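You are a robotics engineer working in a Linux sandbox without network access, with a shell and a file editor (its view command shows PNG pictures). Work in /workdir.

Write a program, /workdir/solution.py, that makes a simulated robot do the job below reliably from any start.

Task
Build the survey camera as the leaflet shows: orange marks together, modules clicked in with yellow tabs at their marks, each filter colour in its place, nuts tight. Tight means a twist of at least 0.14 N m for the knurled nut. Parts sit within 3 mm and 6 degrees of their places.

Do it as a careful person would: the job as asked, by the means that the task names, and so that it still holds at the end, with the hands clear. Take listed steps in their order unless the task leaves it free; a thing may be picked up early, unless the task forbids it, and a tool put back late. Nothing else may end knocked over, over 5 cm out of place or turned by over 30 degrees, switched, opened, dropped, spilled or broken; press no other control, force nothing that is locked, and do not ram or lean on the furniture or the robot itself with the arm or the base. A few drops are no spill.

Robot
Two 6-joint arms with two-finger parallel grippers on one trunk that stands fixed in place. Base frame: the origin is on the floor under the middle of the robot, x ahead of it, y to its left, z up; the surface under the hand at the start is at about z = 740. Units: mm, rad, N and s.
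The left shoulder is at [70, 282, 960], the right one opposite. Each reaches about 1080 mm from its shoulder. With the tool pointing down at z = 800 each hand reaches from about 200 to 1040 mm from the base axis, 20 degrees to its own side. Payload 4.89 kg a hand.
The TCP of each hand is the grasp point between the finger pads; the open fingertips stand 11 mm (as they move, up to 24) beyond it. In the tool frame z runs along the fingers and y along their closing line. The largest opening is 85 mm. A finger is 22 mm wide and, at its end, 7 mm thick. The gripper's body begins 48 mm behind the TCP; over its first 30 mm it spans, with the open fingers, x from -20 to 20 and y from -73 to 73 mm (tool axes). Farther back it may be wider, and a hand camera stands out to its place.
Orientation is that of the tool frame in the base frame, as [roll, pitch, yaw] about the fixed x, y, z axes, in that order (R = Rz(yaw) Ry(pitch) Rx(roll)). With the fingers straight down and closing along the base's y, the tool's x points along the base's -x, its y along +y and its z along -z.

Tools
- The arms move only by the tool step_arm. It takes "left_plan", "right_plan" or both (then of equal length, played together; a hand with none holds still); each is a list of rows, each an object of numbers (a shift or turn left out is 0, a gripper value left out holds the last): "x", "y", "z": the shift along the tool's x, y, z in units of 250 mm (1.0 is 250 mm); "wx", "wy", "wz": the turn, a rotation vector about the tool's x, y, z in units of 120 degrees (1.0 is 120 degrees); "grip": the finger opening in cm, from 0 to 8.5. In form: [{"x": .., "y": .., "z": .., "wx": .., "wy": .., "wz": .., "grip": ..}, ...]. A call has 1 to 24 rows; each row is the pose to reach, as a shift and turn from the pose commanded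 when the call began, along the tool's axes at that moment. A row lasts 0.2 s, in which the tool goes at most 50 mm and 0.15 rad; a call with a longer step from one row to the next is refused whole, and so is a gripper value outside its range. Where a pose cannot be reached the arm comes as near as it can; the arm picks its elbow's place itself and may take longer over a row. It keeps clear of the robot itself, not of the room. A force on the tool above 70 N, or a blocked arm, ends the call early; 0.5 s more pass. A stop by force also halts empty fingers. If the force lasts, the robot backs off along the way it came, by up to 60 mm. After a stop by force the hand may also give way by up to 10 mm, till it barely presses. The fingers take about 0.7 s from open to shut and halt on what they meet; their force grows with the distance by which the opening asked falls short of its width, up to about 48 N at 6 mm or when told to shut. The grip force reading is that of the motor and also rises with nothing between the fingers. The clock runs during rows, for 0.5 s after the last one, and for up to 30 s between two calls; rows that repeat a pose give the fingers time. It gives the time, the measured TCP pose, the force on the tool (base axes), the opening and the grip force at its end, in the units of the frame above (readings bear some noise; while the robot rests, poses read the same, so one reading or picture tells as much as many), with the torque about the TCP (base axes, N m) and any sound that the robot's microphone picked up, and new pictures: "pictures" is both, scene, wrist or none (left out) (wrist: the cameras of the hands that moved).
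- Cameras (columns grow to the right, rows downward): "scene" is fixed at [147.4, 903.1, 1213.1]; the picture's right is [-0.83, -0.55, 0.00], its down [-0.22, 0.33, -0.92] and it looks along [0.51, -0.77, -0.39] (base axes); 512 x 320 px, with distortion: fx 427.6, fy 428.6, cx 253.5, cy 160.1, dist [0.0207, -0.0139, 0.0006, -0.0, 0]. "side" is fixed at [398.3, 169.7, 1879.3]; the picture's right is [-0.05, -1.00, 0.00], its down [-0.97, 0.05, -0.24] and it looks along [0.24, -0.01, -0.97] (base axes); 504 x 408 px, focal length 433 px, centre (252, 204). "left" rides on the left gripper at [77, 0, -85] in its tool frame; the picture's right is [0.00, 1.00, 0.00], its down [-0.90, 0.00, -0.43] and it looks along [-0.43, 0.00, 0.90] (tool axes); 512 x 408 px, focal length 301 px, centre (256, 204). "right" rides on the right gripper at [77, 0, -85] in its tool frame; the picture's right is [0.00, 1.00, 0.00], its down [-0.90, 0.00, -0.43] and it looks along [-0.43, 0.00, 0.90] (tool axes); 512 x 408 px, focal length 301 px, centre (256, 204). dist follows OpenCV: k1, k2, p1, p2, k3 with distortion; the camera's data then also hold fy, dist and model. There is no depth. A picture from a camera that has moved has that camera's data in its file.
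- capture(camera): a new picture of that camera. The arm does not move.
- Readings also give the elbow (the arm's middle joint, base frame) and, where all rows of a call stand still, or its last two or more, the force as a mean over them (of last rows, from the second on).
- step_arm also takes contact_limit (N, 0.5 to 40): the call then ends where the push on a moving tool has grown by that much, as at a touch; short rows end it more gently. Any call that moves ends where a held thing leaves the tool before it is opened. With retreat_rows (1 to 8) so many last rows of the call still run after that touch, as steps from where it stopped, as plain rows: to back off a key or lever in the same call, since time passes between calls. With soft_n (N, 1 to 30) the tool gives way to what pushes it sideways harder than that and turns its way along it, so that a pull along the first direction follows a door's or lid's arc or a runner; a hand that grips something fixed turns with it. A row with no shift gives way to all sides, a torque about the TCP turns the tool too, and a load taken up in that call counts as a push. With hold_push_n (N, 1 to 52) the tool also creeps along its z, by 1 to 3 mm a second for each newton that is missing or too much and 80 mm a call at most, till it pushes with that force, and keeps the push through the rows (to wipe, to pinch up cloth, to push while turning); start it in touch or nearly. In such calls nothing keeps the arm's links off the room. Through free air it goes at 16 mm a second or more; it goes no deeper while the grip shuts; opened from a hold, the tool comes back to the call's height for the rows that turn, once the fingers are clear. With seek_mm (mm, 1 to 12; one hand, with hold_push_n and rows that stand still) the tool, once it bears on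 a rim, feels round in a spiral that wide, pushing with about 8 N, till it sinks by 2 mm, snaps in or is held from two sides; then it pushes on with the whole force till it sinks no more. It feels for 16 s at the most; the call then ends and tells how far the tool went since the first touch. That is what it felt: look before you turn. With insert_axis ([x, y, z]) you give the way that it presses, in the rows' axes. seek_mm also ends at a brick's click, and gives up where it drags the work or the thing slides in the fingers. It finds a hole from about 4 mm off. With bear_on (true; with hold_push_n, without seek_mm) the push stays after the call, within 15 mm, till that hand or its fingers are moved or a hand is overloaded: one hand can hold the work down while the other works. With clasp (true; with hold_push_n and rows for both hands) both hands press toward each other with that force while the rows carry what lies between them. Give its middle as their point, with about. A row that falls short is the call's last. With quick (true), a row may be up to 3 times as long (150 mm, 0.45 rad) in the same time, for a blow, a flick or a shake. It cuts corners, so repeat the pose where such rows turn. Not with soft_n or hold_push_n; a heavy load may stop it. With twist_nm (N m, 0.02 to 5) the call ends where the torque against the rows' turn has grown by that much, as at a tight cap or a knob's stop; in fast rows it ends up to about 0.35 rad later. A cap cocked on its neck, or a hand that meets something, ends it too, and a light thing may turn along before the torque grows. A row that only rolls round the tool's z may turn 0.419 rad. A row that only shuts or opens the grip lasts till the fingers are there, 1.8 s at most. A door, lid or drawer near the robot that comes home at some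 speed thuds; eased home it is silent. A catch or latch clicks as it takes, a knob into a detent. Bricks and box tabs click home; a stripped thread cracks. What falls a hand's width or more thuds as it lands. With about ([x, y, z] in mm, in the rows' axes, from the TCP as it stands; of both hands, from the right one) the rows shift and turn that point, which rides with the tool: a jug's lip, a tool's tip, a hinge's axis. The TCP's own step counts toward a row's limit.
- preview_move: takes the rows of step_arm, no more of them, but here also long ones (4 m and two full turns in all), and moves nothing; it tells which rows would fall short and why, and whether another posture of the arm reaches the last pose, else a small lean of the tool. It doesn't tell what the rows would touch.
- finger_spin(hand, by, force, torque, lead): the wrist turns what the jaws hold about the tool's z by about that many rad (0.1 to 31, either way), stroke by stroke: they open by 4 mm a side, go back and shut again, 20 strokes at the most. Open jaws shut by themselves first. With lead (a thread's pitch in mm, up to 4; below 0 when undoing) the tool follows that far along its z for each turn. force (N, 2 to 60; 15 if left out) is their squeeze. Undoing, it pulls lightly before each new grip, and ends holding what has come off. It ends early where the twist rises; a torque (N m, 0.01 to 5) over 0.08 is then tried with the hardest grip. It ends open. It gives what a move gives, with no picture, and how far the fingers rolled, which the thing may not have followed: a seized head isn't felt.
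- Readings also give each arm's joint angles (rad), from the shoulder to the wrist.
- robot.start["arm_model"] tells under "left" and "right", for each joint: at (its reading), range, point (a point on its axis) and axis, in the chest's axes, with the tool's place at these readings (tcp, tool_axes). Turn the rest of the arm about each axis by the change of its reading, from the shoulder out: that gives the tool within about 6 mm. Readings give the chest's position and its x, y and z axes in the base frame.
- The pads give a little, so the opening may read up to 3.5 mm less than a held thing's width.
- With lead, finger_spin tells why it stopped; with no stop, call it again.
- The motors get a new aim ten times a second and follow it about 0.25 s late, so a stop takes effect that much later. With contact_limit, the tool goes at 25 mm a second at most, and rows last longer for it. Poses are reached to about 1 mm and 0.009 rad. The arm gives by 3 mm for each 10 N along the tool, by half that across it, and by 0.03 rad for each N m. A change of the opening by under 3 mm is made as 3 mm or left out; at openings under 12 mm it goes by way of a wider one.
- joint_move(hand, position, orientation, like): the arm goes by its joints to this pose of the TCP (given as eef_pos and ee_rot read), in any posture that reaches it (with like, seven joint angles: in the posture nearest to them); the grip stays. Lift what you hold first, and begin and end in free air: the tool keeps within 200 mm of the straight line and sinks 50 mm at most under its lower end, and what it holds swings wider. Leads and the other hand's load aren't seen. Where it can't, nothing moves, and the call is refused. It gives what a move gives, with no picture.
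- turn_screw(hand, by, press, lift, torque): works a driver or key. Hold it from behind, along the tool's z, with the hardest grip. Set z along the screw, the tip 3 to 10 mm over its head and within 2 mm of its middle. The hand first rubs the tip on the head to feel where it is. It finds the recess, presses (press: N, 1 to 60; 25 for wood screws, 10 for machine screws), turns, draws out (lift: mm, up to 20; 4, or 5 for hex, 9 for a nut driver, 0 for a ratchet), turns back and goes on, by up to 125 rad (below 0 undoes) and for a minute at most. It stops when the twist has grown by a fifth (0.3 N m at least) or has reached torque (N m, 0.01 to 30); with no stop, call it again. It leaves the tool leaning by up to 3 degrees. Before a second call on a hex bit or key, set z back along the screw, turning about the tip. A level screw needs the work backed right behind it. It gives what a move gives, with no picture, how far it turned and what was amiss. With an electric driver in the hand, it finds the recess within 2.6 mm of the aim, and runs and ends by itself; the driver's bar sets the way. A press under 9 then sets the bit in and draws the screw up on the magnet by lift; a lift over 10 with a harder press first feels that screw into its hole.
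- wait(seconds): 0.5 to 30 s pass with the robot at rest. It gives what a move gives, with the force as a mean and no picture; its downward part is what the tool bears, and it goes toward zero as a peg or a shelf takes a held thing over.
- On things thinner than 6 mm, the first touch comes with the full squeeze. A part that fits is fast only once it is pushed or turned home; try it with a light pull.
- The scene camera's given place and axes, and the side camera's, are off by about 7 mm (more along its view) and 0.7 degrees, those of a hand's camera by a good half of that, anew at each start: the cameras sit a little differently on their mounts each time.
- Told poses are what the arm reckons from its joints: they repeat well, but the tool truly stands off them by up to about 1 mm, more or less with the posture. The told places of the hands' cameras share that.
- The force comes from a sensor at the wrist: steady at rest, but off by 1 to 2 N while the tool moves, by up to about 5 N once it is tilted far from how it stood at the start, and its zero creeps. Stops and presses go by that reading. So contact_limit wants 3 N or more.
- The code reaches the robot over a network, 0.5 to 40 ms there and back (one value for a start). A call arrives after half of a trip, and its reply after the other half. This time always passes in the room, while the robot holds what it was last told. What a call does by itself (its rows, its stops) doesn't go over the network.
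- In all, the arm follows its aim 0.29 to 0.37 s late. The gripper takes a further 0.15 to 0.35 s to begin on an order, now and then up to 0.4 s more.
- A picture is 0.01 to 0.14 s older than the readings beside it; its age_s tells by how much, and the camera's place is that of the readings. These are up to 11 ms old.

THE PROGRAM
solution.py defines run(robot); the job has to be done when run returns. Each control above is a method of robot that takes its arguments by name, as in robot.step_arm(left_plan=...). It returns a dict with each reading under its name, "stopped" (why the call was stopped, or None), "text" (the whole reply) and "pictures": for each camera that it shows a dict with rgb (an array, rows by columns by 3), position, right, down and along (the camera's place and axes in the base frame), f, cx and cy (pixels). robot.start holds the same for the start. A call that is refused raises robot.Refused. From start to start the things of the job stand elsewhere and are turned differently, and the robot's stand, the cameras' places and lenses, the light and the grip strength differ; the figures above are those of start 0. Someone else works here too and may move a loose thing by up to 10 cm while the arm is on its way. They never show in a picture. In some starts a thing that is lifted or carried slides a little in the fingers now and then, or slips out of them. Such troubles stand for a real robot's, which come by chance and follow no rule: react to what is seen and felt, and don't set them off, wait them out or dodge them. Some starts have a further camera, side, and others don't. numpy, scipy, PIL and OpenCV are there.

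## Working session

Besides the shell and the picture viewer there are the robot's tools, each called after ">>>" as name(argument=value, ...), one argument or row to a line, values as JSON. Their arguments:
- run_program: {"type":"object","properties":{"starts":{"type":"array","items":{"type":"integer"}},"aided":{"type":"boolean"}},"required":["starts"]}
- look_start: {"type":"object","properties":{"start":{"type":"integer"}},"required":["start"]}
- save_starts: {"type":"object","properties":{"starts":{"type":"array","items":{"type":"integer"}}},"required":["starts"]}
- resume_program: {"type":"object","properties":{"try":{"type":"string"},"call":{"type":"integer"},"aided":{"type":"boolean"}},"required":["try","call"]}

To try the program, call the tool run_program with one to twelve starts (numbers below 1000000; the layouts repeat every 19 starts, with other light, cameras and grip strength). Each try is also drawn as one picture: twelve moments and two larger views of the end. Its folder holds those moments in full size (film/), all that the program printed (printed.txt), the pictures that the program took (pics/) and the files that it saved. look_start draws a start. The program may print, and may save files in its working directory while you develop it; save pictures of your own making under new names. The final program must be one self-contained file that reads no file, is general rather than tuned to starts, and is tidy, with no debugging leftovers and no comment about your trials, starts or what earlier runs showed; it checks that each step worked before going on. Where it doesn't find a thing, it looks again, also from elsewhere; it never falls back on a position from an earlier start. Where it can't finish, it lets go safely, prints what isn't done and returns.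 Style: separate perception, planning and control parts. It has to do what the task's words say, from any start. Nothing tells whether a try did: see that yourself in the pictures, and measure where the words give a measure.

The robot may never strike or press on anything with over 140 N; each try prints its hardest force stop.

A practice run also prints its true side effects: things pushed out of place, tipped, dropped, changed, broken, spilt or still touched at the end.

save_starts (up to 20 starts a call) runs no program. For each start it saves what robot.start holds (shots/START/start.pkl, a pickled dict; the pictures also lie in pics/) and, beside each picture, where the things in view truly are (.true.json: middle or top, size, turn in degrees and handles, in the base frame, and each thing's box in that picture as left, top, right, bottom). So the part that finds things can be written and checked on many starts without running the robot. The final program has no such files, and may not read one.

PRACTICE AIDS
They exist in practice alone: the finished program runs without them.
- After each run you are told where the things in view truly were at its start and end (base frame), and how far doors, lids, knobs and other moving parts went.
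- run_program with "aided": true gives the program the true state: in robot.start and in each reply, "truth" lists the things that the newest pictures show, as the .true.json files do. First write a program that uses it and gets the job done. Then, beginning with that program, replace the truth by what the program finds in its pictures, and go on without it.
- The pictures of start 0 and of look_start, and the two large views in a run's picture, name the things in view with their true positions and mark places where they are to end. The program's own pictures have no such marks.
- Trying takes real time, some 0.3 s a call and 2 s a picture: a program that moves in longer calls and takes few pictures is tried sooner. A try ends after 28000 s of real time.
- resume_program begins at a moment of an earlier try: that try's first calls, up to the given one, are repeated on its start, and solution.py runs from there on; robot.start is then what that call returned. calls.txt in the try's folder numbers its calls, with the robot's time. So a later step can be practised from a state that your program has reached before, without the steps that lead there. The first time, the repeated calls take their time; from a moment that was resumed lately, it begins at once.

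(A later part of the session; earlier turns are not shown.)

```bash
cd /workdir; cat src/a_geometry.py src/b_models.py
```

```text
"""Builds the survey camera: board, six modules, six filter cups, cover, four nuts.

Lengths are in mm, angles in rad and forces in N. Poses are 4 x 4 matrices. A part's own frame
has its origin in the middle of its underside and z up; on chassis, board and cover, x runs
along the length and the orange mark lies at negative x and y.
"""
import contextlib
import functools
import itertools
from dataclasses import dataclass, replace

import cv2
import numpy as np
from scipy import ndimage
from scipy.spatial.distance import cdist
from scipy.spatial.transform import Rotation

# ======================================================================================
# Geometry
# ======================================================================================

UP = np.array([0.0, 0.0, 1.0])


def wrap(angle):
    return (angle + np.pi) % (2 * np.pi) - np.pi


def direction(angle):
    return np.array([np.cos(angle), np.sin(angle)])


def make_pose(position=(0, 0, 0), rotation=None):
    pose = np.eye(4)
    pose[:3, 3] = position
    if rotation is not None:
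        pose[:3, :3] = rotation
    return pose


def turn(rotvec):
    return cv2.Rodrigues(np.array(rotvec, float))[0]


def flat_pose(x, y, z=0.0, yaw=0.0):
    return make_pose((x, y, z), turn(UP * yaw))


def shifted(pose, shift):
    return make_pose(pose[:3, 3] + shift, pose[:3, :3])


def raised(pose, height):
    return shifted(pose, UP * height)


def inverse(pose):
    return make_pose(-pose[:3, :3].T @ pose[:3, 3], pose[:3, :3].T)


def apply(pose, points):
    return np.asarray(points, float) @ pose[:3, :3].T + pose[:3, 3]


def yaw_of(pose):
    return float(np.arctan2(pose[1, 0], pose[0, 0]))


def yaw_between(a, b):
    return wrap(yaw_of(b) - yaw_of(a))


def lean_of(pose):
    """The angle between a part's z and the vertical."""
    return float(np.arccos(np.clip(pose[2, 2], -1, 1)))


def rotvec_between(a, b):
    """The turn from pose a to pose b, in the axes of a."""
    return Rotation.from_matrix(a[:3, :3].T @ b[:3, :3]).as_rotvec()


def apart(a, b):
    """The level distance between two poses."""
    return float(np.linalg.norm(a[:2, 3] - b[:2, 3]))


def tool_pose(position, heading, tilt=0.0):
    """Fingers down, the camera looking toward heading; a tilt swings the tips that way too."""
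    return make_pose(position, turn(UP * heading) @ turn((0, -tilt, 0)) @ np.diag([-1.0, 1.0, -1.0]))


def heading_of(tool):
    return float(np.arctan2(-tool[0, 1], tool[1, 1]))


def tip_reach(gap):
    """How far the fingertips stand beyond the TCP at this opening."""
    return np.sqrt(57.0 ** 2 - (gap / 2 - 5.5) ** 2) - 32.6


def finger_sections(gap):
    """A finger from its tip to the gripper's body: half width, inner and outer y, and z."""
    inner, tip = gap / 2, tip_reach(gap)
    return [(11, inner, inner + 7.5, tip), (11, inner, inner + 7.5, tip - 18), (11.5, inner, inner + 15, tip - 19),
            (13.5, inner, inner + 18, tip - 37), (19.5, inner, inner + 34, tip - 43), (19.5, 0, 73, -63)]

# ======================================================================================
# The kit: dimensions, the leaflet's plan, and the edges by which each part is recognised
# ======================================================================================

BENCH_Z = 740.0
TRAY_FLOOR = 8.0
TRAY_RIM = 16.0
SOCKETS = [(x, y) for y in (25.0, -25.0) for x in (-46.0, 0.0, 46.0)]
FILTER_ORDER = ['green', 'red', 'white', 'blue', 'yellow', 'purple']  # as SOCKETS
STUDS = [(-71.0, -41.0), (71.0, 41.0), (-71.0, 41.0), (71.0, -41.0)]
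STUD_TOP = 46.0
TAB_ANGLE = np.radians(200)
BOARD_SEAT = 8.0       # heights over the chassis' underside
MODULE_SEAT = 10.0
CUP_SEAT = 14.0
COVER_SEAT = 12.0
NUT_SEAT = 37.0
THREAD_PITCH = 0.8

# Hues, as the logarithms of red over green and of blue over green.
BENCH_HUE = (-0.30, 0.20)
TRAY_HUE = (0.62, -0.08)
FILTER_HUES = {'green': (-0.66, -0.47), 'red': (0.92, -0.05), 'white': (0.0, 0.0),
               'blue': (-0.37, 0.54), 'yellow': (0.19, -1.15), 'purple': (0.35, 0.58)}

# How the colour changes on crossing an edge outward, as weights of red, green and blue.
ANY = (0.0, 0.0, 0.0)
BRIGHTER = (0.58, 0.58, 0.58)
DARKER = (-0.58, -0.58, -0.58)
BLUER = (0.0, 0.3, 0.95)
REDDER = (0.97, 0.2, 0.0)
LESS_RED = (-0.55, 0.35, 0.75)
LESS_WHITE = (0.0, -0.7, -0.7)
LESS_YELLOW = (-0.3, -0.8, 0.5)


def circle(x, y, radius, count=24, hole=False):
    """An outline: level points with their outward normals."""
    normals = direction(np.arange(count) * 2 * np.pi / count).T
    return np.array([x, y]) + radius * normals, -normals if hole else normals


def rectangle(length, width, corner=0.0, spacing=6.0, corner_count=0, x=0.0, hole=False):
    points, normals = [], []
    for side in range(4):
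        out, half = (length / 2, width / 2) if side % 2 == 0 else (width / 2, length / 2)
        count = max(1, round(2 * (half - corner) / spacing))
        along = ((np.arange(count) + 0.5) / count * 2 - 1) * (half - corner)
        arc = direction((np.arange(corner_count) + 0.5) / max(corner_count, 1) * np.pi / 2).T
        spin = turn(UP * side * np.pi / 2)[:2, :2].T
        points += [np.c_[np.full(count, out), along] @ spin,
                   ([out - corner, half - corner] + corner * arc) @ spin]
        normals += [np.tile([1.0, 0.0], (count, 1)) @ spin, arc @ spin]
    return np.vstack(points) + [x, 0], np.vstack(normals) * (-1 if hole else 1)


def rim(outline, low, high, eye, colour, only=None):
    """Edge samples (point, tangent, normal, colour) of an upright wall seen from eye: its foot
    where it faces the eye, else its top. only keeps the 'near' or the 'far' ones."""
    points, normals = outline
    near = np.sum((eye[:2] - points) * normals, axis=1) > 0
    zero = np.zeros(len(points))
    rows = np.c_[points, np.where(near, low, high), -normals[:, 1], normals[:, 0], zero,
                 normals, zero, np.tile(colour, (len(points), 1))]
    return rows if only is None else rows[near == (only == 'near')]


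def flanks(x, y, radius, low, high, eye, colour, count=5):
    """Edge samples of the two straight sides of an upright cylinder."""
    offset = eye[:2] - (x, y)
    distance = np.linalg.norm(offset)
    if distance < 0.2 * abs(eye[2]) + radius:
        return np.empty((0, 12))
    bearing, spread = np.arctan2(offset[1], offset[0]), np.arccos(radius / distance)
    normals = direction(bearing + np.array([-spread, spread])).T
    return np.array([[*((x, y) + radius * n), z, *UP, *n, 0, *colour]
                     for n in normals for z in np.linspace(low, high, count)])


def clear_of(rows, cylinders, eye, either_side=False):
    """The samples that no upright cylinder (x, y, radius, low, high) hides or, with
    either_side, stands behind."""
    if len(cylinders) == 0 or len(rows) == 0:
        return rows
    cylinders = np.asarray(cylinders, float)
    ray = eye - rows[:, :3]
    slope = (ray[:, :2] / ray[:, 2:])[:, None]
    offset = rows[:, None, :2] - cylinders[:, :2]
    low, high = cylinders[:, 3] - rows[:, 2:3], cylinders[:, 4] - rows[:, 2:3]
    if not either_side:
        low = np.maximum(low, 0.0)
    rise = -np.sum(offset * slope, axis=2) / (np.sum(slope ** 2, axis=2) + 1e-9)
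    rise = np.minimum(np.maximum(rise, low), high)
    hit = (np.linalg.norm(offset + rise[..., None] * slope, axis=2) < cylinders[:, 2]) & (high > low)
    return rows[~hit.any(axis=1)]


POSTS = [(x, y, r, 0, top) for x, y in STUDS for r, top in ((5.0, 35.0), (3.2, STUD_TOP + 0.5))]
CONNECTOR = [(x, 0, 5.0, 2, 13.4) for x in np.linspace(-20, 20, 9)]
HANDLE = [(x, 0, 9.0, 25, 37.5) for x in np.linspace(-19, 19, 7)]
LENS_BLOCK = [(0, y, 7.3, 8, 20) for y in (-4, 0, 4)]


def chassis_rim_edges(eye):
    rows = [rim(rectangle(166, 106, 10, 5, 3), 11.7, 11.7, eye, DARKER),
            rim(rectangle(160.2, 100.2, 15, 6, hole=True), 11.7, 11.7, eye, DARKER, 'near')]
    return np.vstack([clear_of(np.vstack(rows), POSTS, eye)]
                     + [flanks(x, y, 4.5, 14, 30, eye, ANY) for x, y in STUDS])


def chassis_edges(eye):
    ribs = [rim(rectangle(4.2, 79.5, spacing=8, x=x), 6.8, 6.8, eye, DARKER, 'near') for x in (-52, 0, 52)]
    return np.vstack([chassis_rim_edges(eye), clear_of(np.vstack(ribs), POSTS, eye)])


def board_edges(eye):
    rows = [rim(rectangle(128, 86, 4, 5), 0.3, 2, eye, REDDER)]
    for x, y in SOCKETS:
        rows += [rim(circle(x, y, 16.0), 2, 5.7, eye, BLUER),
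                 rim(circle(x, y, 13.3, hole=True), 2, 5.7, eye, BLUER)]
    return np.vstack([clear_of(np.vstack(rows), CONNECTOR, eye),
                      rim(rectangle(47.8, 7.9, spacing=3), 13.5, 13.5, eye, DARKER)])


def module_edges(eye):
    tab = apply(flat_pose(0, 0, 0, TAB_ANGLE), (13.0, 0, 0))
    base = rim(circle(0, 0, 12.6, 36), 0.3, 7.7, eye, BRIGHTER)
    block = rim(rectangle(13.1, 20.8, 6.5, 2.5, 4), 19.4, 19.4, eye, ANY, 'far')
    points, normals = rectangle(2.0, 6.4, spacing=1.6, x=12.8)
    spin = turn(UP * TAB_ANGLE)[:2, :2].T
    marker = rim((points @ spin, normals @ spin), 5.9, 8.3, eye, LESS_YELLOW)
    return np.vstack([clear_of(base, LENS_BLOCK + [(tab[0], tab[1], 3.4, 5, 8.5)], eye, True),
                      clear_of(block, [(0, 0, 13.2, 0, 8.2)], eye, True),
                      clear_of(marker, LENS_BLOCK + [(0, 0, 11.5, 0, 8)], eye)])


def cup_edges(eye):
    body = np.vstack([rim(circle(0, 0, 15.8, 32), 0.3, 18.3, eye, ANY),
                      rim(circle(0, 0, 15.8, 32), 18.3, 18.3, eye, DARKER, 'near')])
    return np.vstack([clear_of(body, [(0, 0, 12.8, 19, 24)], eye),
                      rim(circle(0, 0, 8.35), 24.5, 24.5, eye, BRIGHTER),
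                      flanks(0, 0, 15.7, 4, 15, eye, ANY, 3)])


def cover_edges(eye):
    rows = [rim(rectangle(166.2, 106.2, 10.2, 6, 2), 25, 25, eye, LESS_WHITE)]
    rows += [rim(circle(x, y, 13.0, hole=True), 25, 25, eye, LESS_WHITE) for x, y in SOCKETS]
    rows += [rim(circle(x, y, 2.8, 8, hole=True), 25, 25, eye, LESS_WHITE) for x, y in STUDS]
    return clear_of(np.vstack(rows), HANDLE, eye)


def nut_edges(eye):
    return np.vstack([rim(circle(0, 0, 8.7, 28), 3.4, 10.9, eye, BRIGHTER),
                      rim(circle(0, 0, 2.75, 8), 11.7, 11.7, eye, BRIGHTER)])


def wall_edges(length):
    """The outer face of a tray's wall, which runs along y and looks toward x."""
    along = np.arange(12 - length / 2, length / 2 - 12, 8.0)
    outline = np.c_[0 * along, along], np.tile([1.0, 0.0], (len(along), 1))
    return lambda eye: rim(outline, 0, TRAY_RIM, eye, LESS_RED)


def lifted(edges, height):
    """The edges of a part that lies this much above the frame's origin."""
    return lambda eye: edges(eye - UP * height) + height * np.eye(12)[2]


def discs(points, radius, top):
    return [(x, y, radius, top) for x, y in points]


def slab(length, width, top, radius=8.0):
    """Discs that fill a rectangle."""
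    xs, ys = (np.linspace(radius - size / 2, size / 2 - radius, int(size / radius)) for size in (length, width))
    return discs(itertools.product(xs, ys), radius, top)


@dataclass(frozen=True)
class Grip:
    """Where the fingers take a part: x, y and the height of their tips in its frame, the width
    there, and the tool's heading in that frame (None where the part is round). drawback counts
    against the grip. A makeshift one serves only to fetch the part out of a tight place, for
    which the fingers may stand aside of its middle."""
    x: float
    y: float
    tips: float
    width: float
    heading: float = None
    drawback: float = 0.0
    makeshift: bool = False
    aside: float = 0.0


@dataclass(frozen=True, eq=False)
class Kind:
    """A kind of part. face is the height of most of its edges; body, what it takes up, as discs
    (x, y, radius, top); mark, the places of its orange mark; entry, the height over its seat at
    which it begins to mate; guide, the edges by which the next part is aimed at it."""
    name: str
    edges: object
    height: float
    face: float
    body: list
    grips: list
    entry: float = 0.0
    mark: list = None
    guide: object = None

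    @property
    def round(self):
        return len(self.body) == 1 and self.grips[0].heading is None

    @property
    def radius(self):
        return max(np.hypot(x, y) + radius for x, y, radius, _ in self.body)


END_WALLS = [Grip(x, y, 6.5, 3.0, np.pi / 2) for x in (-81.5, 81.5) for y in (-12, 12)]
SIDE_WALLS = [Grip(x, y, 6.5, 3.0, 0.0) for x in (-26, 26) for y in (-51.5, 51.5)]
CHASSIS = Kind('chassis', chassis_edges, STUD_TOP, 11.7,
               slab(166, 106, 12) + discs(STUDS, 4.5, 34) + discs(STUDS, 2.5, STUD_TOP),
               END_WALLS + SIDE_WALLS, mark=[(-23, -46, 4), (-23, -48, 4), (-23, -53, 7), (-23, -51.5, 12)])
BOARD = Kind('board', board_edges, 13.5, 3.0, slab(128, 86, 5.7) + discs([c[:2] for c in CONNECTOR], 4, 13.5),
             [Grip(0, 0, 7.0, 8.0, 0.0), Grip(0, 0, 7.0, 48.0, np.pi / 2, 20)], 10.0, [(-23, -39, 2), (-23, -40, 2)])
COVER = Kind('cover', cover_edges, 37.0, 25.0, slab(166, 106, 25) + discs([c[:2] for c in HANDLE], 7, 37),
             [Grip(0, 0, 27.5, 14.5, 0.0), Grip(0, 0, 27.5, 50.0, np.pi / 2, 20)], 13.0, [(-23, -46, 25), (-23, -48, 25)])
MODULE = Kind('module', module_edges, 20.0, 9.0, [(0, 0, 13.0, 20)],
              [Grip(0, 0, 9.5, 14.0, np.pi / 2)] + [Grip(0, 0, 2.0, 25.5, None, 10, True, x) for x in (-4, 4)], 4.0)
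CUP = Kind('filter cup', cup_edges, 24.0, 12.0, [(0, 0, 16.0, 24)], [Grip(0, 0, 10.0, 31.5), Grip(0, 0, 19.0, 25.0, None, 30, True)], 5.0)
NUT = Kind('nut', nut_edges, 12.0, 7.0, [(0, 0, 8.8, 12)],
           [Grip(0, 0, 3.0, 17.2), Grip(0, 0, 9.1, 17.2, None, 90, True)]
           + [Grip(0, 0, 3.0, 17.2, None, 10, True, x) for x in (-5, 5)], 9.0)


@dataclass(eq=False)
class Part:
    """A part as it was seen. score tells how well its edges fitted, and mark how plainly the
    mark showed that tells its way round."""
    kind: Kind
    pose: np.ndarray
    score: float = 1.0
    mark: float = 1.0
    colour: str = ''

    @property
    def name(self):
        return f'{self.colour} {self.kind.name}'.strip()

    @property
    def place(self):
        return self.pose[:2, 3]

    def discs(self):
        """What the part takes up in the room, as discs (x, y, radius, top)."""
        body = np.array(self.kind.body, float)
        tops = apply(self.pose, body[:, [0, 1, 3]])
        return np.c_[tops[:, :2], body[:, 2], tops[:, 2]]


@dataclass(frozen=True)
class Step:
    """One part of the leaflet, with its seat in the frame of the chassis."""
    kind: Kind
    x: float
    y: float
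    z: float
    colour: str = ''

    @property
    def name(self):
        return f'{self.colour} {self.kind.name} at ({self.x:.0f}, {self.y:.0f})'.strip()

    def seat(self, chassis):
        return chassis @ flat_pose(self.x, self.y, self.z)


LEAFLET = ([Step(BOARD, 0, 0, BOARD_SEAT)]
           + [Step(MODULE, x, y, MODULE_SEAT) for x, y in SOCKETS]
           + [Step(CUP, x, y, CUP_SEAT, colour) for (x, y), colour in zip(SOCKETS, FILTER_ORDER)]
           + [Step(COVER, 0, 0, COVER_SEAT)]
           + [Step(NUT, x, y, NUT_SEAT) for x, y in STUDS])


def assembly_kind(done):
    """The chassis as it looks, and as it can be gripped, with these steps done."""
    body = CHASSIS.body + [(step.x + x, step.y + y, radius, step.z + top)
                           for step in done for x, y, radius, top in step.kind.body]
    fitted = [(step.x, step.y, step.kind.radius + 0.5, 0, step.z + step.kind.height)
              for step in done if step.kind.mark is None]
    kinds = {step.kind for step in done}
    if COVER in kinds:
        return replace(CHASSIS, body=body, face=COVER_SEAT + COVER.face,
                       edges=lambda eye: clear_of(lifted(cover_edges, COVER_SEAT)(eye), fitted, eye),
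                       grips=[replace(grip, tips=grip.tips + COVER_SEAT) for grip in COVER.grips],
                       mark=[(x, y, z + COVER_SEAT) for x, y, z in COVER.mark])
    if BOARD not in kinds:
        return CHASSIS

    def frame(eye):
        return clear_of(chassis_rim_edges(eye), fitted, eye)

    def board(eye):
        return clear_of(lifted(board_edges, BOARD_SEAT)(eye), POSTS + fitted, eye)

    filled = sum(step.kind is CUP for step in done) == len(SOCKETS)
    return replace(CHASSIS, body=body, grips=END_WALLS, edges=lambda eye: np.vstack([frame(eye), board(eye)]),
                   guide=frame if filled else board, mark=CHASSIS.mark + [(x, y, z + BOARD_SEAT) for x, y, z in BOARD.mark])
```

```bash
cd /workdir; cat src/c_fit.py src/c_kfind.py
```

```text
# ======================================================================================
# Perception: pictures, and fitting a part's edges to them
# ======================================================================================

CAMERA_ON_TOOL = make_pose((77, 0, -85), turn((0, -np.arcsin(0.43), 0)) @ turn(UP * np.pi / 2))


def nudge(change):
    """The small motion given by three shifts and a rotation vector."""
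    return make_pose(change[:3], turn(change[3:]))


def tones_of(rgb):
    """The two hue values and the logarithm of the brightness."""
    logs = np.log(rgb + 4)
    return np.stack([logs[..., 0] - logs[..., 1], logs[..., 2] - logs[..., 1], np.log(rgb.mean(axis=-1) + 4)], -1)


def sort_colours(rgb):
    """A picture's tones, with the light's cast and strength taken out (the bench has brightness
    0), and the masks of bench and tray."""
    tones = tones_of(cv2.GaussianBlur(rgb, (0, 0), 0.8))
    sparse = tones[::4, ::4].reshape(-1, 3)
    sparse = sparse[sparse[:, 2] > np.percentile(sparse[:, 2], 90) - 1.0]
    casts = np.vstack([(sparse - tone)[np.linalg.norm(sparse[:, :2] - tone[:2], axis=1) < 0.17]
                       for tone in ((*BENCH_HUE, 0.0), (*TRAY_HUE, 0.35))])
    tones -= np.median(casts, axis=0) if len(casts) > 100 else (0, 0, np.median(sparse[:, 2]))
    bench = (np.linalg.norm(tones[..., :2] - BENCH_HUE, axis=2) < 0.14) & (np.abs(tones[..., 2]) < 0.55)
    tray = (np.linalg.norm(tones[..., :2] - TRAY_HUE, axis=2) < 0.24) & (tones[..., 2] > -0.6)
    return tones, bench.astype(np.float32), tray.astype(np.float32)


class View:
    """A picture of a hand camera. mount is how the camera truly sits, from its told place."""

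    def __init__(self, picture, gap, mount):
        self.rgb = np.asarray(picture['rgb'], np.float32)
        self.tones, self.bench, self.tray = sort_colours(self.rgb)
        self.focal = float(picture['f'])
        self.centre = np.array([picture['cx'], picture['cy']], float)
        axes = np.column_stack([picture[key] for key in ('right', 'down', 'along')])
        self.told = make_pose(picture['position'], Rotation.from_matrix(axes).as_matrix())
        self.tool = self.told @ inverse(CAMERA_ON_TOOL)
        self.gap = gap
        self.hidden = np.zeros(self.rgb.shape[:2], np.uint8)
        self.set_mount(mount)
        self._hide_fingers()

    def set_mount(self, mount):
        self.mount = mount
        self.pose = self.told @ mount
        self.eye = self.pose[:3, 3]

    def project(self, points, pose=None):
        pose = self.pose if pose is None else pose
        local = (points - pose[:3, 3]) @ pose[:3, :3]
        return self.centre + self.focal * local[..., :2] / np.maximum(local[..., 2:], 1.0)

    def ground(self, pixels, z):
        """Where the rays through these pixels meet the level z."""
        plane = (np.asarray(pixels, float) - self.centre) / self.focal
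        rays = np.concatenate([plane, np.ones_like(plane[..., :1])], axis=-1) @ self.pose[:3, :3].T
        return self.eye + rays * (z - self.eye[2]) / np.minimum(rays[..., 2:], -1e-3)

    def sample(self, pixels, image=None):
        pixels = np.asarray(pixels, np.float32)
        grid = pixels.reshape(len(pixels), -1, 2)
        image = self.rgb if image is None else image
        values = cv2.remap(image, grid, None, cv2.INTER_LINEAR, borderMode=cv2.BORDER_REPLICATE)
        return values.reshape(pixels.shape[:-1] + image.shape[2:])

    def at(self, points, image):
        """What an image of this view holds at points of the room."""
        return self.sample(self.project(np.asarray(points, float)), image)

    def shows(self, pixels, hidden=None):
        hidden = self.hidden if hidden is None else hidden
        size = np.array(hidden.shape[::-1])
        index = np.clip(np.round(pixels), 0, size - 1).astype(int)
        return np.all((pixels > 3) & (pixels < size - 4), axis=-1) & (hidden[index[..., 1], index[..., 0]] == 0)

    def paint(self, mask, points):
        """Marks the convex hull of these points of the room in a mask."""
        hull = cv2.convexHull(np.round(self.project(points)).astype(np.int32))
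        cv2.fillConvexPoly(mask, hull, 1)

    def _hide_fingers(self):
        for side in (-1, 1):
            corners = [[(s * (half + 1.2), side * y, z + 1.2) for s in (-1, 1) for y in (near - 1, far + 1.5)]
                       for half, near, far, z in finger_sections(self.gap)]
            for lower, upper in zip(corners, corners[1:]):
                self.paint(self.hidden, apply(self.tool, lower + upper))


@dataclass
class Match:
    """Edge samples of a part, and the edges found for them in one view."""
    view: View
    points: np.ndarray
    pixels: np.ndarray
    normals: np.ndarray
    found: np.ndarray

    def misfit(self, pose, camera=None):
        return np.sum((self.view.project(apply(pose, self.points), camera) - self.pixels) * self.normals, axis=1)


def match_edges(view, edges, pose, reach, hidden=None):
    """Searches reach pixels to either side of each edge sample for the picture's edge."""
    rows = edges(apply(inverse(pose), view.eye))
    pixels = view.project(apply(pose, rows[:, :3]))
    keep = view.shows(pixels, hidden)
    rows, pixels = rows[keep], pixels[keep]
    if len(rows) == 0:
        return Match(view, rows[:, :3], pixels, pixels, np.zeros(0, bool))
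    along, outward = (view.project(apply(pose, rows[:, :3] + 0.1 * rows[:, k:k + 3])) - pixels for k in (3, 6))
    along /= np.linalg.norm(along, axis=1, keepdims=True) + 1e-12
    normals = np.c_[along[:, 1], -along[:, 0]]
    normals *= np.where(np.sum(normals * outward, axis=1) < 0, -1, 1)[:, None]

    step, border = 0.5, 4
    count = int(np.ceil(reach / step)) + border
    offsets = np.arange(-count, count + 1) * step
    line = pixels[:, None] + offsets[:, None] * normals[:, None]
    profile = sum(view.sample(line + k * along[:, None]) for k in (-1, 0, 1)) / 3
    slope = ndimage.gaussian_filter1d(profile, 1.3, axis=1, order=1) / step
    strength = np.where(rows[:, 9:].any(axis=1)[:, None], np.einsum('nsc,nc->ns', slope, rows[:, 9:]),
                        np.linalg.norm(slope, axis=2))
    before, here, after = (strength[:, border + k:len(offsets) - border + k] for k in (-1, 0, 1))
    offsets = offsets[border:-border]
    peaks = np.where((here >= before) & (here > after), here, 0) * np.exp(-(offsets / reach) ** 2)
    best = (np.arange(len(rows)), peaks.argmax(axis=1))
    curve = np.minimum(before[best] - 2 * here[best] + after[best], -1e-6)
    offset = offsets[best[1]] + step * np.clip(0.5 * (before[best] - after[best]) / curve, -1, 1)
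    found = (peaks[best] > 0) & (here[best] > 2.5 + 0.02 * profile.mean(axis=(1, 2)))
    return Match(view, rows[:, :3], pixels + offset[:, None] * normals, normals, found)


def robust_step(misfit, spread, scale):
    """The change of parameters that best removes misfit(change), sparing outliers.
    spread tells how far each parameter may be expected to change."""
    spread = np.asarray(spread, float)
    change = np.zeros(len(spread))
    base = misfit(change)
    probes = np.diag(spread * 1e-3)
    slopes = np.column_stack([(misfit(probe) - base) * 1e3 for probe in probes])
    for _ in range(6):
        weights = 1 / (1 + ((base + slopes @ change) / scale) ** 2) ** 2
        weighted = slopes.T * weights
        change = -np.linalg.solve(weighted @ slopes + np.eye(len(spread)) * scale ** 2, weighted @ base)
    return change * spread


@dataclass
class Fit:
    """A part's pose, the share of its edges that were found there, and how many were in view."""
    pose: np.ndarray
    score: float
    count: int


SLIDE = (5, 5, 0, 0, 0, 0)            # what a fit may change, along and about the part's axes
SLIDE_TURN = (5, 5, 0, 0, 0, 0.2)
LEVEL = (5, 5, 3, 0, 0, 0.2)
FREE = (5, 5, 3, 0.05, 0.05, 0.2)


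def fit_pose(views, edges, pose, freedom=SLIDE_TURN, reaches=(6, 4, 2.5, 2), hidden=None):
    free = np.flatnonzero(freedom)
    basis = np.eye(6)[free]
    for reach in reaches:
        matches = [match_edges(view, edges, pose, reach, hidden) for view in views]
        if sum(m.found.sum() for m in matches) < 6:
            return Fit(pose, 0.0, sum(len(m.found) for m in matches))

        def misfit(change):
            moved = pose @ nudge(change @ basis)
            return np.concatenate([m.misfit(moved)[m.found] for m in matches])

        pose = pose @ nudge(robust_step(misfit, np.take(freedom, free), max(0.8, 0.45 * reach)) @ basis)
    agree = np.concatenate([m.found & (np.abs(m.misfit(pose)) < 0.8) for m in matches])
    return Fit(pose, float(agree.mean()), len(agree))


def fit_mount(views, edges, poses, mount):
    """Finds the camera's mount and a level part's pose together, from views all round the part.
    poses are where each view alone puts it."""
    spread = np.r_[4, 4, 4, 0.01, 0.01, 0.01, 10, 10, 5, 0.2]
    pose = poses[0]
    for scale in (20, 2, 1.2, 0.8, 0.8):
        matches = [match_edges(view, edges, own, 2.5) for view, own in zip(views, poses)]

        def moved(change):
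            return mount @ nudge(change[:6]), pose @ flat_pose(*change[6:])

        def misfit(change):
            camera, part = moved(change)
            return np.concatenate([m.misfit(part, m.view.told @ camera)[m.found] for m in matches])

        mount, pose = moved(robust_step(misfit, spread, scale))
        if scale < 2:
            poses = [pose] * len(views)
            for view in views:
                view.set_mount(mount)
    scores = [np.mean(m.found & (np.abs(m.misfit(pose)) < 0.8)) if len(m.found) else 0.0 for m in matches]
    return mount, Fit(pose, float(min(scores)), sum(len(m.found) for m in matches))


# ======================================================================================
# Perception: finding the parts in a picture
# ======================================================================================

PLAIN_MARK = 0.25    # an orange mark that shows this plainly is beyond doubt
PLAIN_TAB = 0.08


class Grid:
    """Square cells on the bench, as the pixels of a picture from straight above."""

    def __init__(self, low, high, step):
        self.low, self.step = np.asarray(low, float), step
        self.shape = tuple(int(n) + 1 for n in (np.asarray(high) - self.low) / step)

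    def place(self, cells):
        return self.low + np.asarray(cells) * self.step

    def cell(self, places):
        cells = np.round((np.asarray(places)[..., :2] - self.low) / self.step).astype(int)
        return tuple(np.moveaxis(np.clip(cells, 0, np.subtract(self.shape, 1)), -1, 0))

    def points(self, z):
        places = self.place(np.moveaxis(np.indices(self.shape), 0, -1))
        return np.dstack([places, np.full(self.shape, z)])

    def pixels(self, view, z):
        """Where the view shows each cell at this level, and whether it does so, steeply enough."""
        points = self.points(z)
        pixels = view.project(points)
        steep = np.linalg.norm(points[..., :2] - view.eye[:2], axis=2) < 1.5 * (view.eye[2] - z)
        return pixels, view.shows(pixels) & steep


def peaks_of(image, spacing, floor):
    """The cells that top their surroundings, highest first."""
    size = 2 * int(spacing) + 1
    cells = np.argwhere((image == cv2.dilate(image, np.ones((size, size), np.uint8))) & (image > floor))
    taken, peaks = np.zeros(image.shape, np.uint8), []
    for cell in cells[np.argsort(-image[tuple(cells.T)])]:
        if not taken[tuple(cell)]:
            peaks.append(cell)
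            cv2.circle(taken, (int(cell[1]), int(cell[0])), size, 1, -1)
    return peaks


def ring(pose, radius, z, count=24):
    return apply(pose, np.c_[circle(0, 0, radius, count)[0], np.full(count, z)])


def ground_round(view, points):
    """The shares of bench and of tray among those of the points that the view shows."""
    points = points[view.shows(view.project(points))]
    return (view.at(points, view.bench).mean(), view.at(points, view.tray).mean()) if len(points) else (0.0, 0.0)


def stood_on_ground(view, pose, points, bench_z):
    """The pose, slid along the line of sight onto the bench or tray that shows at these points
    of the part's frame; None where something else lies round it."""
    bench, tray = ground_round(view, apply(pose, points))
    if bench + tray < 0.45:
        return None
    z = bench_z + (TRAY_FLOOR if tray > 2.2 * bench else 0.0)
    return shifted(pose, view.ground(view.project(pose[:3, 3]), z) - pose[:3, 3])


def turned_to_mark(view, kind, fit):
    """A chassis, board or cover with its ends told apart by the orange mark."""
    def orange(pose):
        spots = np.array(kind.mark, float)
        here, left, right = (view.at(apply(pose, spots + (x, 0, 0)), view.tones) @ (0.7, -0.7, 0) for x in (0, -13, 13))
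        seen = view.shows(view.project(apply(pose, spots)))
        return float(np.max(seen * np.minimum(here - np.maximum(left, right), here - 0.2)))

    poses = [fit.pose, fit.pose @ flat_pose(0, 0, 0, np.pi)]
    marks = [max(orange(pose), 0.0) for pose in poses]
    return Part(kind, poses[int(np.argmax(marks))], fit.score, abs(marks[0] - marks[1]))


def edge_field(view, grid, z):
    """For each cell, the direction of the edge that crosses it, as cosine and sine of twice its angle."""
    pixels, seen = grid.pixels(view, z)
    top = view.sample(pixels, np.log(cv2.GaussianBlur(view.rgb, (0, 0), 0.8) + 20))
    dx, dy = (cv2.Sobel(top, cv2.CV_32F, 1 - k, k) / 8 for k in (1, 0))
    double = np.dstack([np.sum(dx * dx - dy * dy, axis=2), np.sum(2 * dx * dy, axis=2)])
    double /= np.linalg.norm(double, axis=2, keepdims=True) + 0.05 ** 2
    return cv2.GaussianBlur(double * seen[..., None], (0, 0), 0.8)


def likely_poses(view, kind, grid, z):
    """Where the edges of a long part could lie in the view, best first."""
    rows = kind.edges(np.array([0, 0, 1e4]))
    half = int(kind.radius / grid.step) + 2
    field = edge_field(view, grid, z + kind.face)
    yaws = np.radians(np.arange(0, 180, 4))
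    agreement = np.zeros((len(yaws),) + grid.shape, np.float32)
    for yaw, total in zip(yaws, agreement):
        cells = np.round(apply(flat_pose(0, 0, 0, yaw), rows[:, :3])[:, :2] / grid.step).astype(int) + half
        angles = 2 * (np.arctan2(rows[:, 7], rows[:, 6]) + yaw)
        for channel, weights in enumerate(direction(angles) / len(rows)):
            stencil = np.zeros((2 * half + 1,) * 2, np.float32)
            np.add.at(stencil, tuple(cells.T), weights)
            total += cv2.filter2D(field[..., channel], -1, stencil, borderType=cv2.BORDER_CONSTANT)
    return [flat_pose(*grid.place(cell), z, yaws[agreement[:, cell[0], cell[1]].argmax()])
            for cell in peaks_of(agreement.max(axis=0), 3, 0.15)[:5]]


def fit_long_part(view, kind, pose, freedom=SLIDE_TURN, share=0.45):
    """The chassis, board or cover near this pose, if the view shows that share of it there."""
    fit = fit_pose([view], kind.edges, pose, freedom, (8, 5, 3, 2))
    enough = fit.count > share * len(kind.edges(UP * 1e4))
    return turned_to_mark(view, kind, fit) if enough and fit.score > 0.55 else None


def find_long_part(view, kind, centre, span, bench_z, freedom=SLIDE_TURN):
    """The chassis, the board or the cover, if it lies within span of the centre."""
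    grid = Grid(centre - span - kind.radius, centre + span + kind.radius, 2.5)
    surround = hull_of(kind, np.eye(4), 0.0, 17.0)
    poses = [stood_on_ground(view, pose, surround, bench_z)
             for pose in likely_poses(view, kind, grid, bench_z + TRAY_FLOOR / 2)]
    parts = [fit_long_part(view, kind, pose, freedom) for pose in poses if pose is not None]
    return max(filter(None, parts), key=lambda part: part.score, default=None)


def refind_long_part(view, part, bench_z):
    """A chassis, board or cover seen anew, where it was or near by; None if it doesn't show."""
    seen = fit_long_part(view, part.kind, part.pose, share=0.35)
    if seen is None or seen.score < 0.7:
        found = [seen, find_long_part(view, part.kind, part.place, 115, bench_z)]
        seen = max(filter(None, found), key=lambda other: other.score, default=None)
    if seen is None:
        return None
    if seen.mark < PLAIN_MARK:
        same_way = abs(yaw_between(seen.pose, part.pose)) < np.pi / 2
        seen = replace(seen, pose=seen.pose @ flat_pose(0, 0, 0, 0 if same_way else np.pi),
                       mark=part.mark * (apart(seen.pose, part.pose) < 10))
    if part.kind.guide:
        seen.pose = fit_pose([view], part.kind.guide, seen.pose, reaches=(3, 2, 2)).pose
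    return seen


def filter_colour(view, points):
    """The filter colour that shows at all these points, or None."""
    hues = view.at(points, view.tones)
    hue = np.median(hues, axis=0)
    colour = min(FILTER_HUES, key=lambda name: np.linalg.norm(hue[:2] - FILTER_HUES[name]))
    even = np.mean(np.linalg.norm(hues[:, :2] - hue[:2], axis=1) < 0.2 + 0.15 * np.linalg.norm(hue[:2]))
    bright = hue[2] > (0.1 if colour == 'white' else -0.85)
    plain = np.linalg.norm(hue[:2] - FILTER_HUES[colour]) < min(0.35, np.linalg.norm(hue[:2] - BENCH_HUE),
                                                                np.linalg.norm(hue[:2] - TRAY_HUE))
    return colour if even > 0.7 and bright and plain else None


def yellow_at(view, points):
    tones = view.at(points, view.tones)
    return np.maximum(-tones[:, 1] - 0.3 - 0.5 * np.maximum(tones[:, 0] - 0.3, 0), 0) * (tones[:, 2] > -1.0)


def tab_of(view, pose):
    """The yaw that a module's yellow tab gives it, and how plainly the tab shows. A tab that
    doesn't show is behind the lens."""
    angles = yaw_of(pose) + np.arange(72) * 2 * np.pi / 72
    yellow = np.max([yellow_at(view, ring(pose, radius, 7.6, 72)) for radius in (11.8, 12.8, 13.8)], axis=0)
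    yellow = ndimage.gaussian_filter1d(yellow, 2.0, mode='wrap')
    away = pose[:2, 3] - view.eye[:2]
    angle = angles[yellow.argmax()] if yellow.max() > 0.03 else np.arctan2(away[1], away[0])
    return angle - TAB_ANGLE, float(yellow.max())


def darkness(view, points, level=-0.3):
    return np.mean(view.at(points, view.tones)[:, 2] < level)


def fit_small_part(view, kind, pose):
    """The module, cup or nut near this pose, if the view shows one there."""
    per_pixel = np.linalg.norm(view.eye - pose[:3, 3]) / view.focal
    reaches = (max(3.0, 4.5 / per_pixel), max(2.5, 2.5 / per_pixel), 2)
    if kind is MODULE:
        pose = flat_pose(*pose[:3, 3], tab_of(view, pose)[0])
        pose = fit_pose([view], kind.edges, pose, SLIDE, reaches[:2]).pose
        pose = flat_pose(*pose[:3, 3], tab_of(view, pose)[0])
        fit = fit_pose([view], kind.edges, pose, SLIDE_TURN, reaches[1:])
        part = Part(kind, fit.pose, fit.score, tab_of(view, fit.pose)[1])
        body = ring(fit.pose, 10.3, 6.0)
        looks_right = darkness(view, body) > 0.25 and sum(ground_round(view, body)) < 0.35
    else:
        fit = fit_pose([view], kind.edges, pose, SLIDE, reaches)
        top = np.vstack([ring(fit.pose, 10.3, 24), ring(fit.pose, 13.6, 18.3)])
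        part = Part(kind, fit.pose, fit.score, colour=filter_colour(view, top) if kind is CUP else '')
        looks_right = part.colour if kind is CUP else (
            darkness(view, ring(fit.pose, 6.5, 8.0)) > 0.5 and sum(ground_round(view, ring(fit.pose, 14.5, 7.0))) > 0.6)
    whole = view.shows(view.project(ring(fit.pose, kind.radius, kind.face))).mean() > 0.8
    return part if looks_right and whole and fit.score > 0.55 else None


def patches_under(mask, area, step):
    """The connected patches of a mask of cells that are smaller than this area."""
    labels = ndimage.label(mask)[0]
    return mask & (np.bincount(labels.ravel()) * step ** 2 < area)[labels]


def blobs(view, grid, z, known):
    """The places, at level z, of the small patches that are neither bench, tray nor a known part."""
    ground = (np.maximum(view.bench, view.tray) > 0).astype(np.uint8)
    ground = cv2.morphologyEx(ground, cv2.MORPH_OPEN, np.ones((3, 3), np.uint8))
    for part in known:
        view.paint(ground, hull_of(part.kind, part.pose, part.kind.face))
    pixels, seen = grid.pixels(view, z)
    things = (view.sample(pixels, ground) == 0) | patches_under(view.sample(pixels, view.tray) > 0.5, 1400, grid.step)
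    things = (things | patches_under(~things, 200, grid.step)) & seen
    depth = cv2.GaussianBlur(cv2.distanceTransform(things.astype(np.uint8), cv2.DIST_L2, 5), (0, 0), 1.0) * grid.step
    return [np.r_[grid.place(cell), z] for cell in peaks_of(depth, 7 / grid.step, 5.0) if depth[tuple(cell)] < 22]


def hull_of(kind, pose, height=None, margin=0.0):
    """Points round a part's body, up to this height."""
    body = np.array(kind.body)
    rays = direction(np.arange(24) * np.pi / 12).T
    outer = body[np.argmax(body[:, :2] @ rays.T + body[:, 2:3], axis=0)]
    outline = outer[:, :2] + (outer[:, 2:3] + margin) * rays
    return apply(pose, [(x, y, z) for x, y in outline for z in (0, kind.height if height is None else height)])


def identify(view, pixel, z):
    """The small part that stands at level z and shows round this pixel, or None."""
    best = None
    for shift in ((0, 0), (2.5, 0), (-2.5, 0), (0, 2.5), (0, -2.5)):
        for kind, height in ((CUP, CUP.face), (CUP, CUP.height), (MODULE, MODULE.face), (NUT, NUT.face)):
            place = view.ground(pixel, z + height)[:2] + shift
            part = fit_small_part(view, kind, flat_pose(*place, z))
            if part and (best is None or (part.kind is CUP, part.score) > (best.kind is CUP, best.score)):
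                best = part
        if best and best.score > 0.8:
            break
    return best


def find_small_parts(view, centre, span, bench_z, known=()):
    """The modules, cups and nuts that stand within span of the centre."""
    found = []
    for point in blobs(view, Grid(centre - span, centre + span, 1.2), bench_z + 12, known):
        if any(np.linalg.norm(view.project(point) - view.project(apply(part.pose, UP * 12)))
               * np.linalg.norm(view.eye - point) / view.focal < part.kind.radius for part in found):
            continue
        ground = stood_on_ground(view, make_pose(point), ring(np.eye(4), 24, 0), bench_z)
        if ground is None:
            continue
        part = identify(view, view.project(point), ground[2, 3])
        if part and all(apart(part.pose, other.pose) > 12 for other in found):
            found.append(part)
    return found


def shows_fitted(view, step, chassis):
    """Whether the view shows a step's part in its seat, the right way round."""
    seat = step.seat(chassis)
    if step.kind is NUT:
        return darkness(view, ring(seat, 6.5, 8.0), -0.1) > 0.6
    part = fit_long_part(view, step.kind, seat) if step.kind.mark else fit_small_part(view, step.kind, seat)
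    if part is None or apart(part.pose, seat) > 3.0 or part.colour != step.colour:
        return False
    if step.kind is COVER and sum(filter_colour(view, ring(cup.seat(chassis), 10.3, CUP.height)) == cup.colour
                                  for cup in LEAFLET if cup.kind is CUP) < 3:
        return False
    plain = part.mark > (PLAIN_MARK if step.kind.mark else PLAIN_TAB)
    return step.kind is CUP or not plain or abs(yaw_between(part.pose, seat)) < 0.3
```

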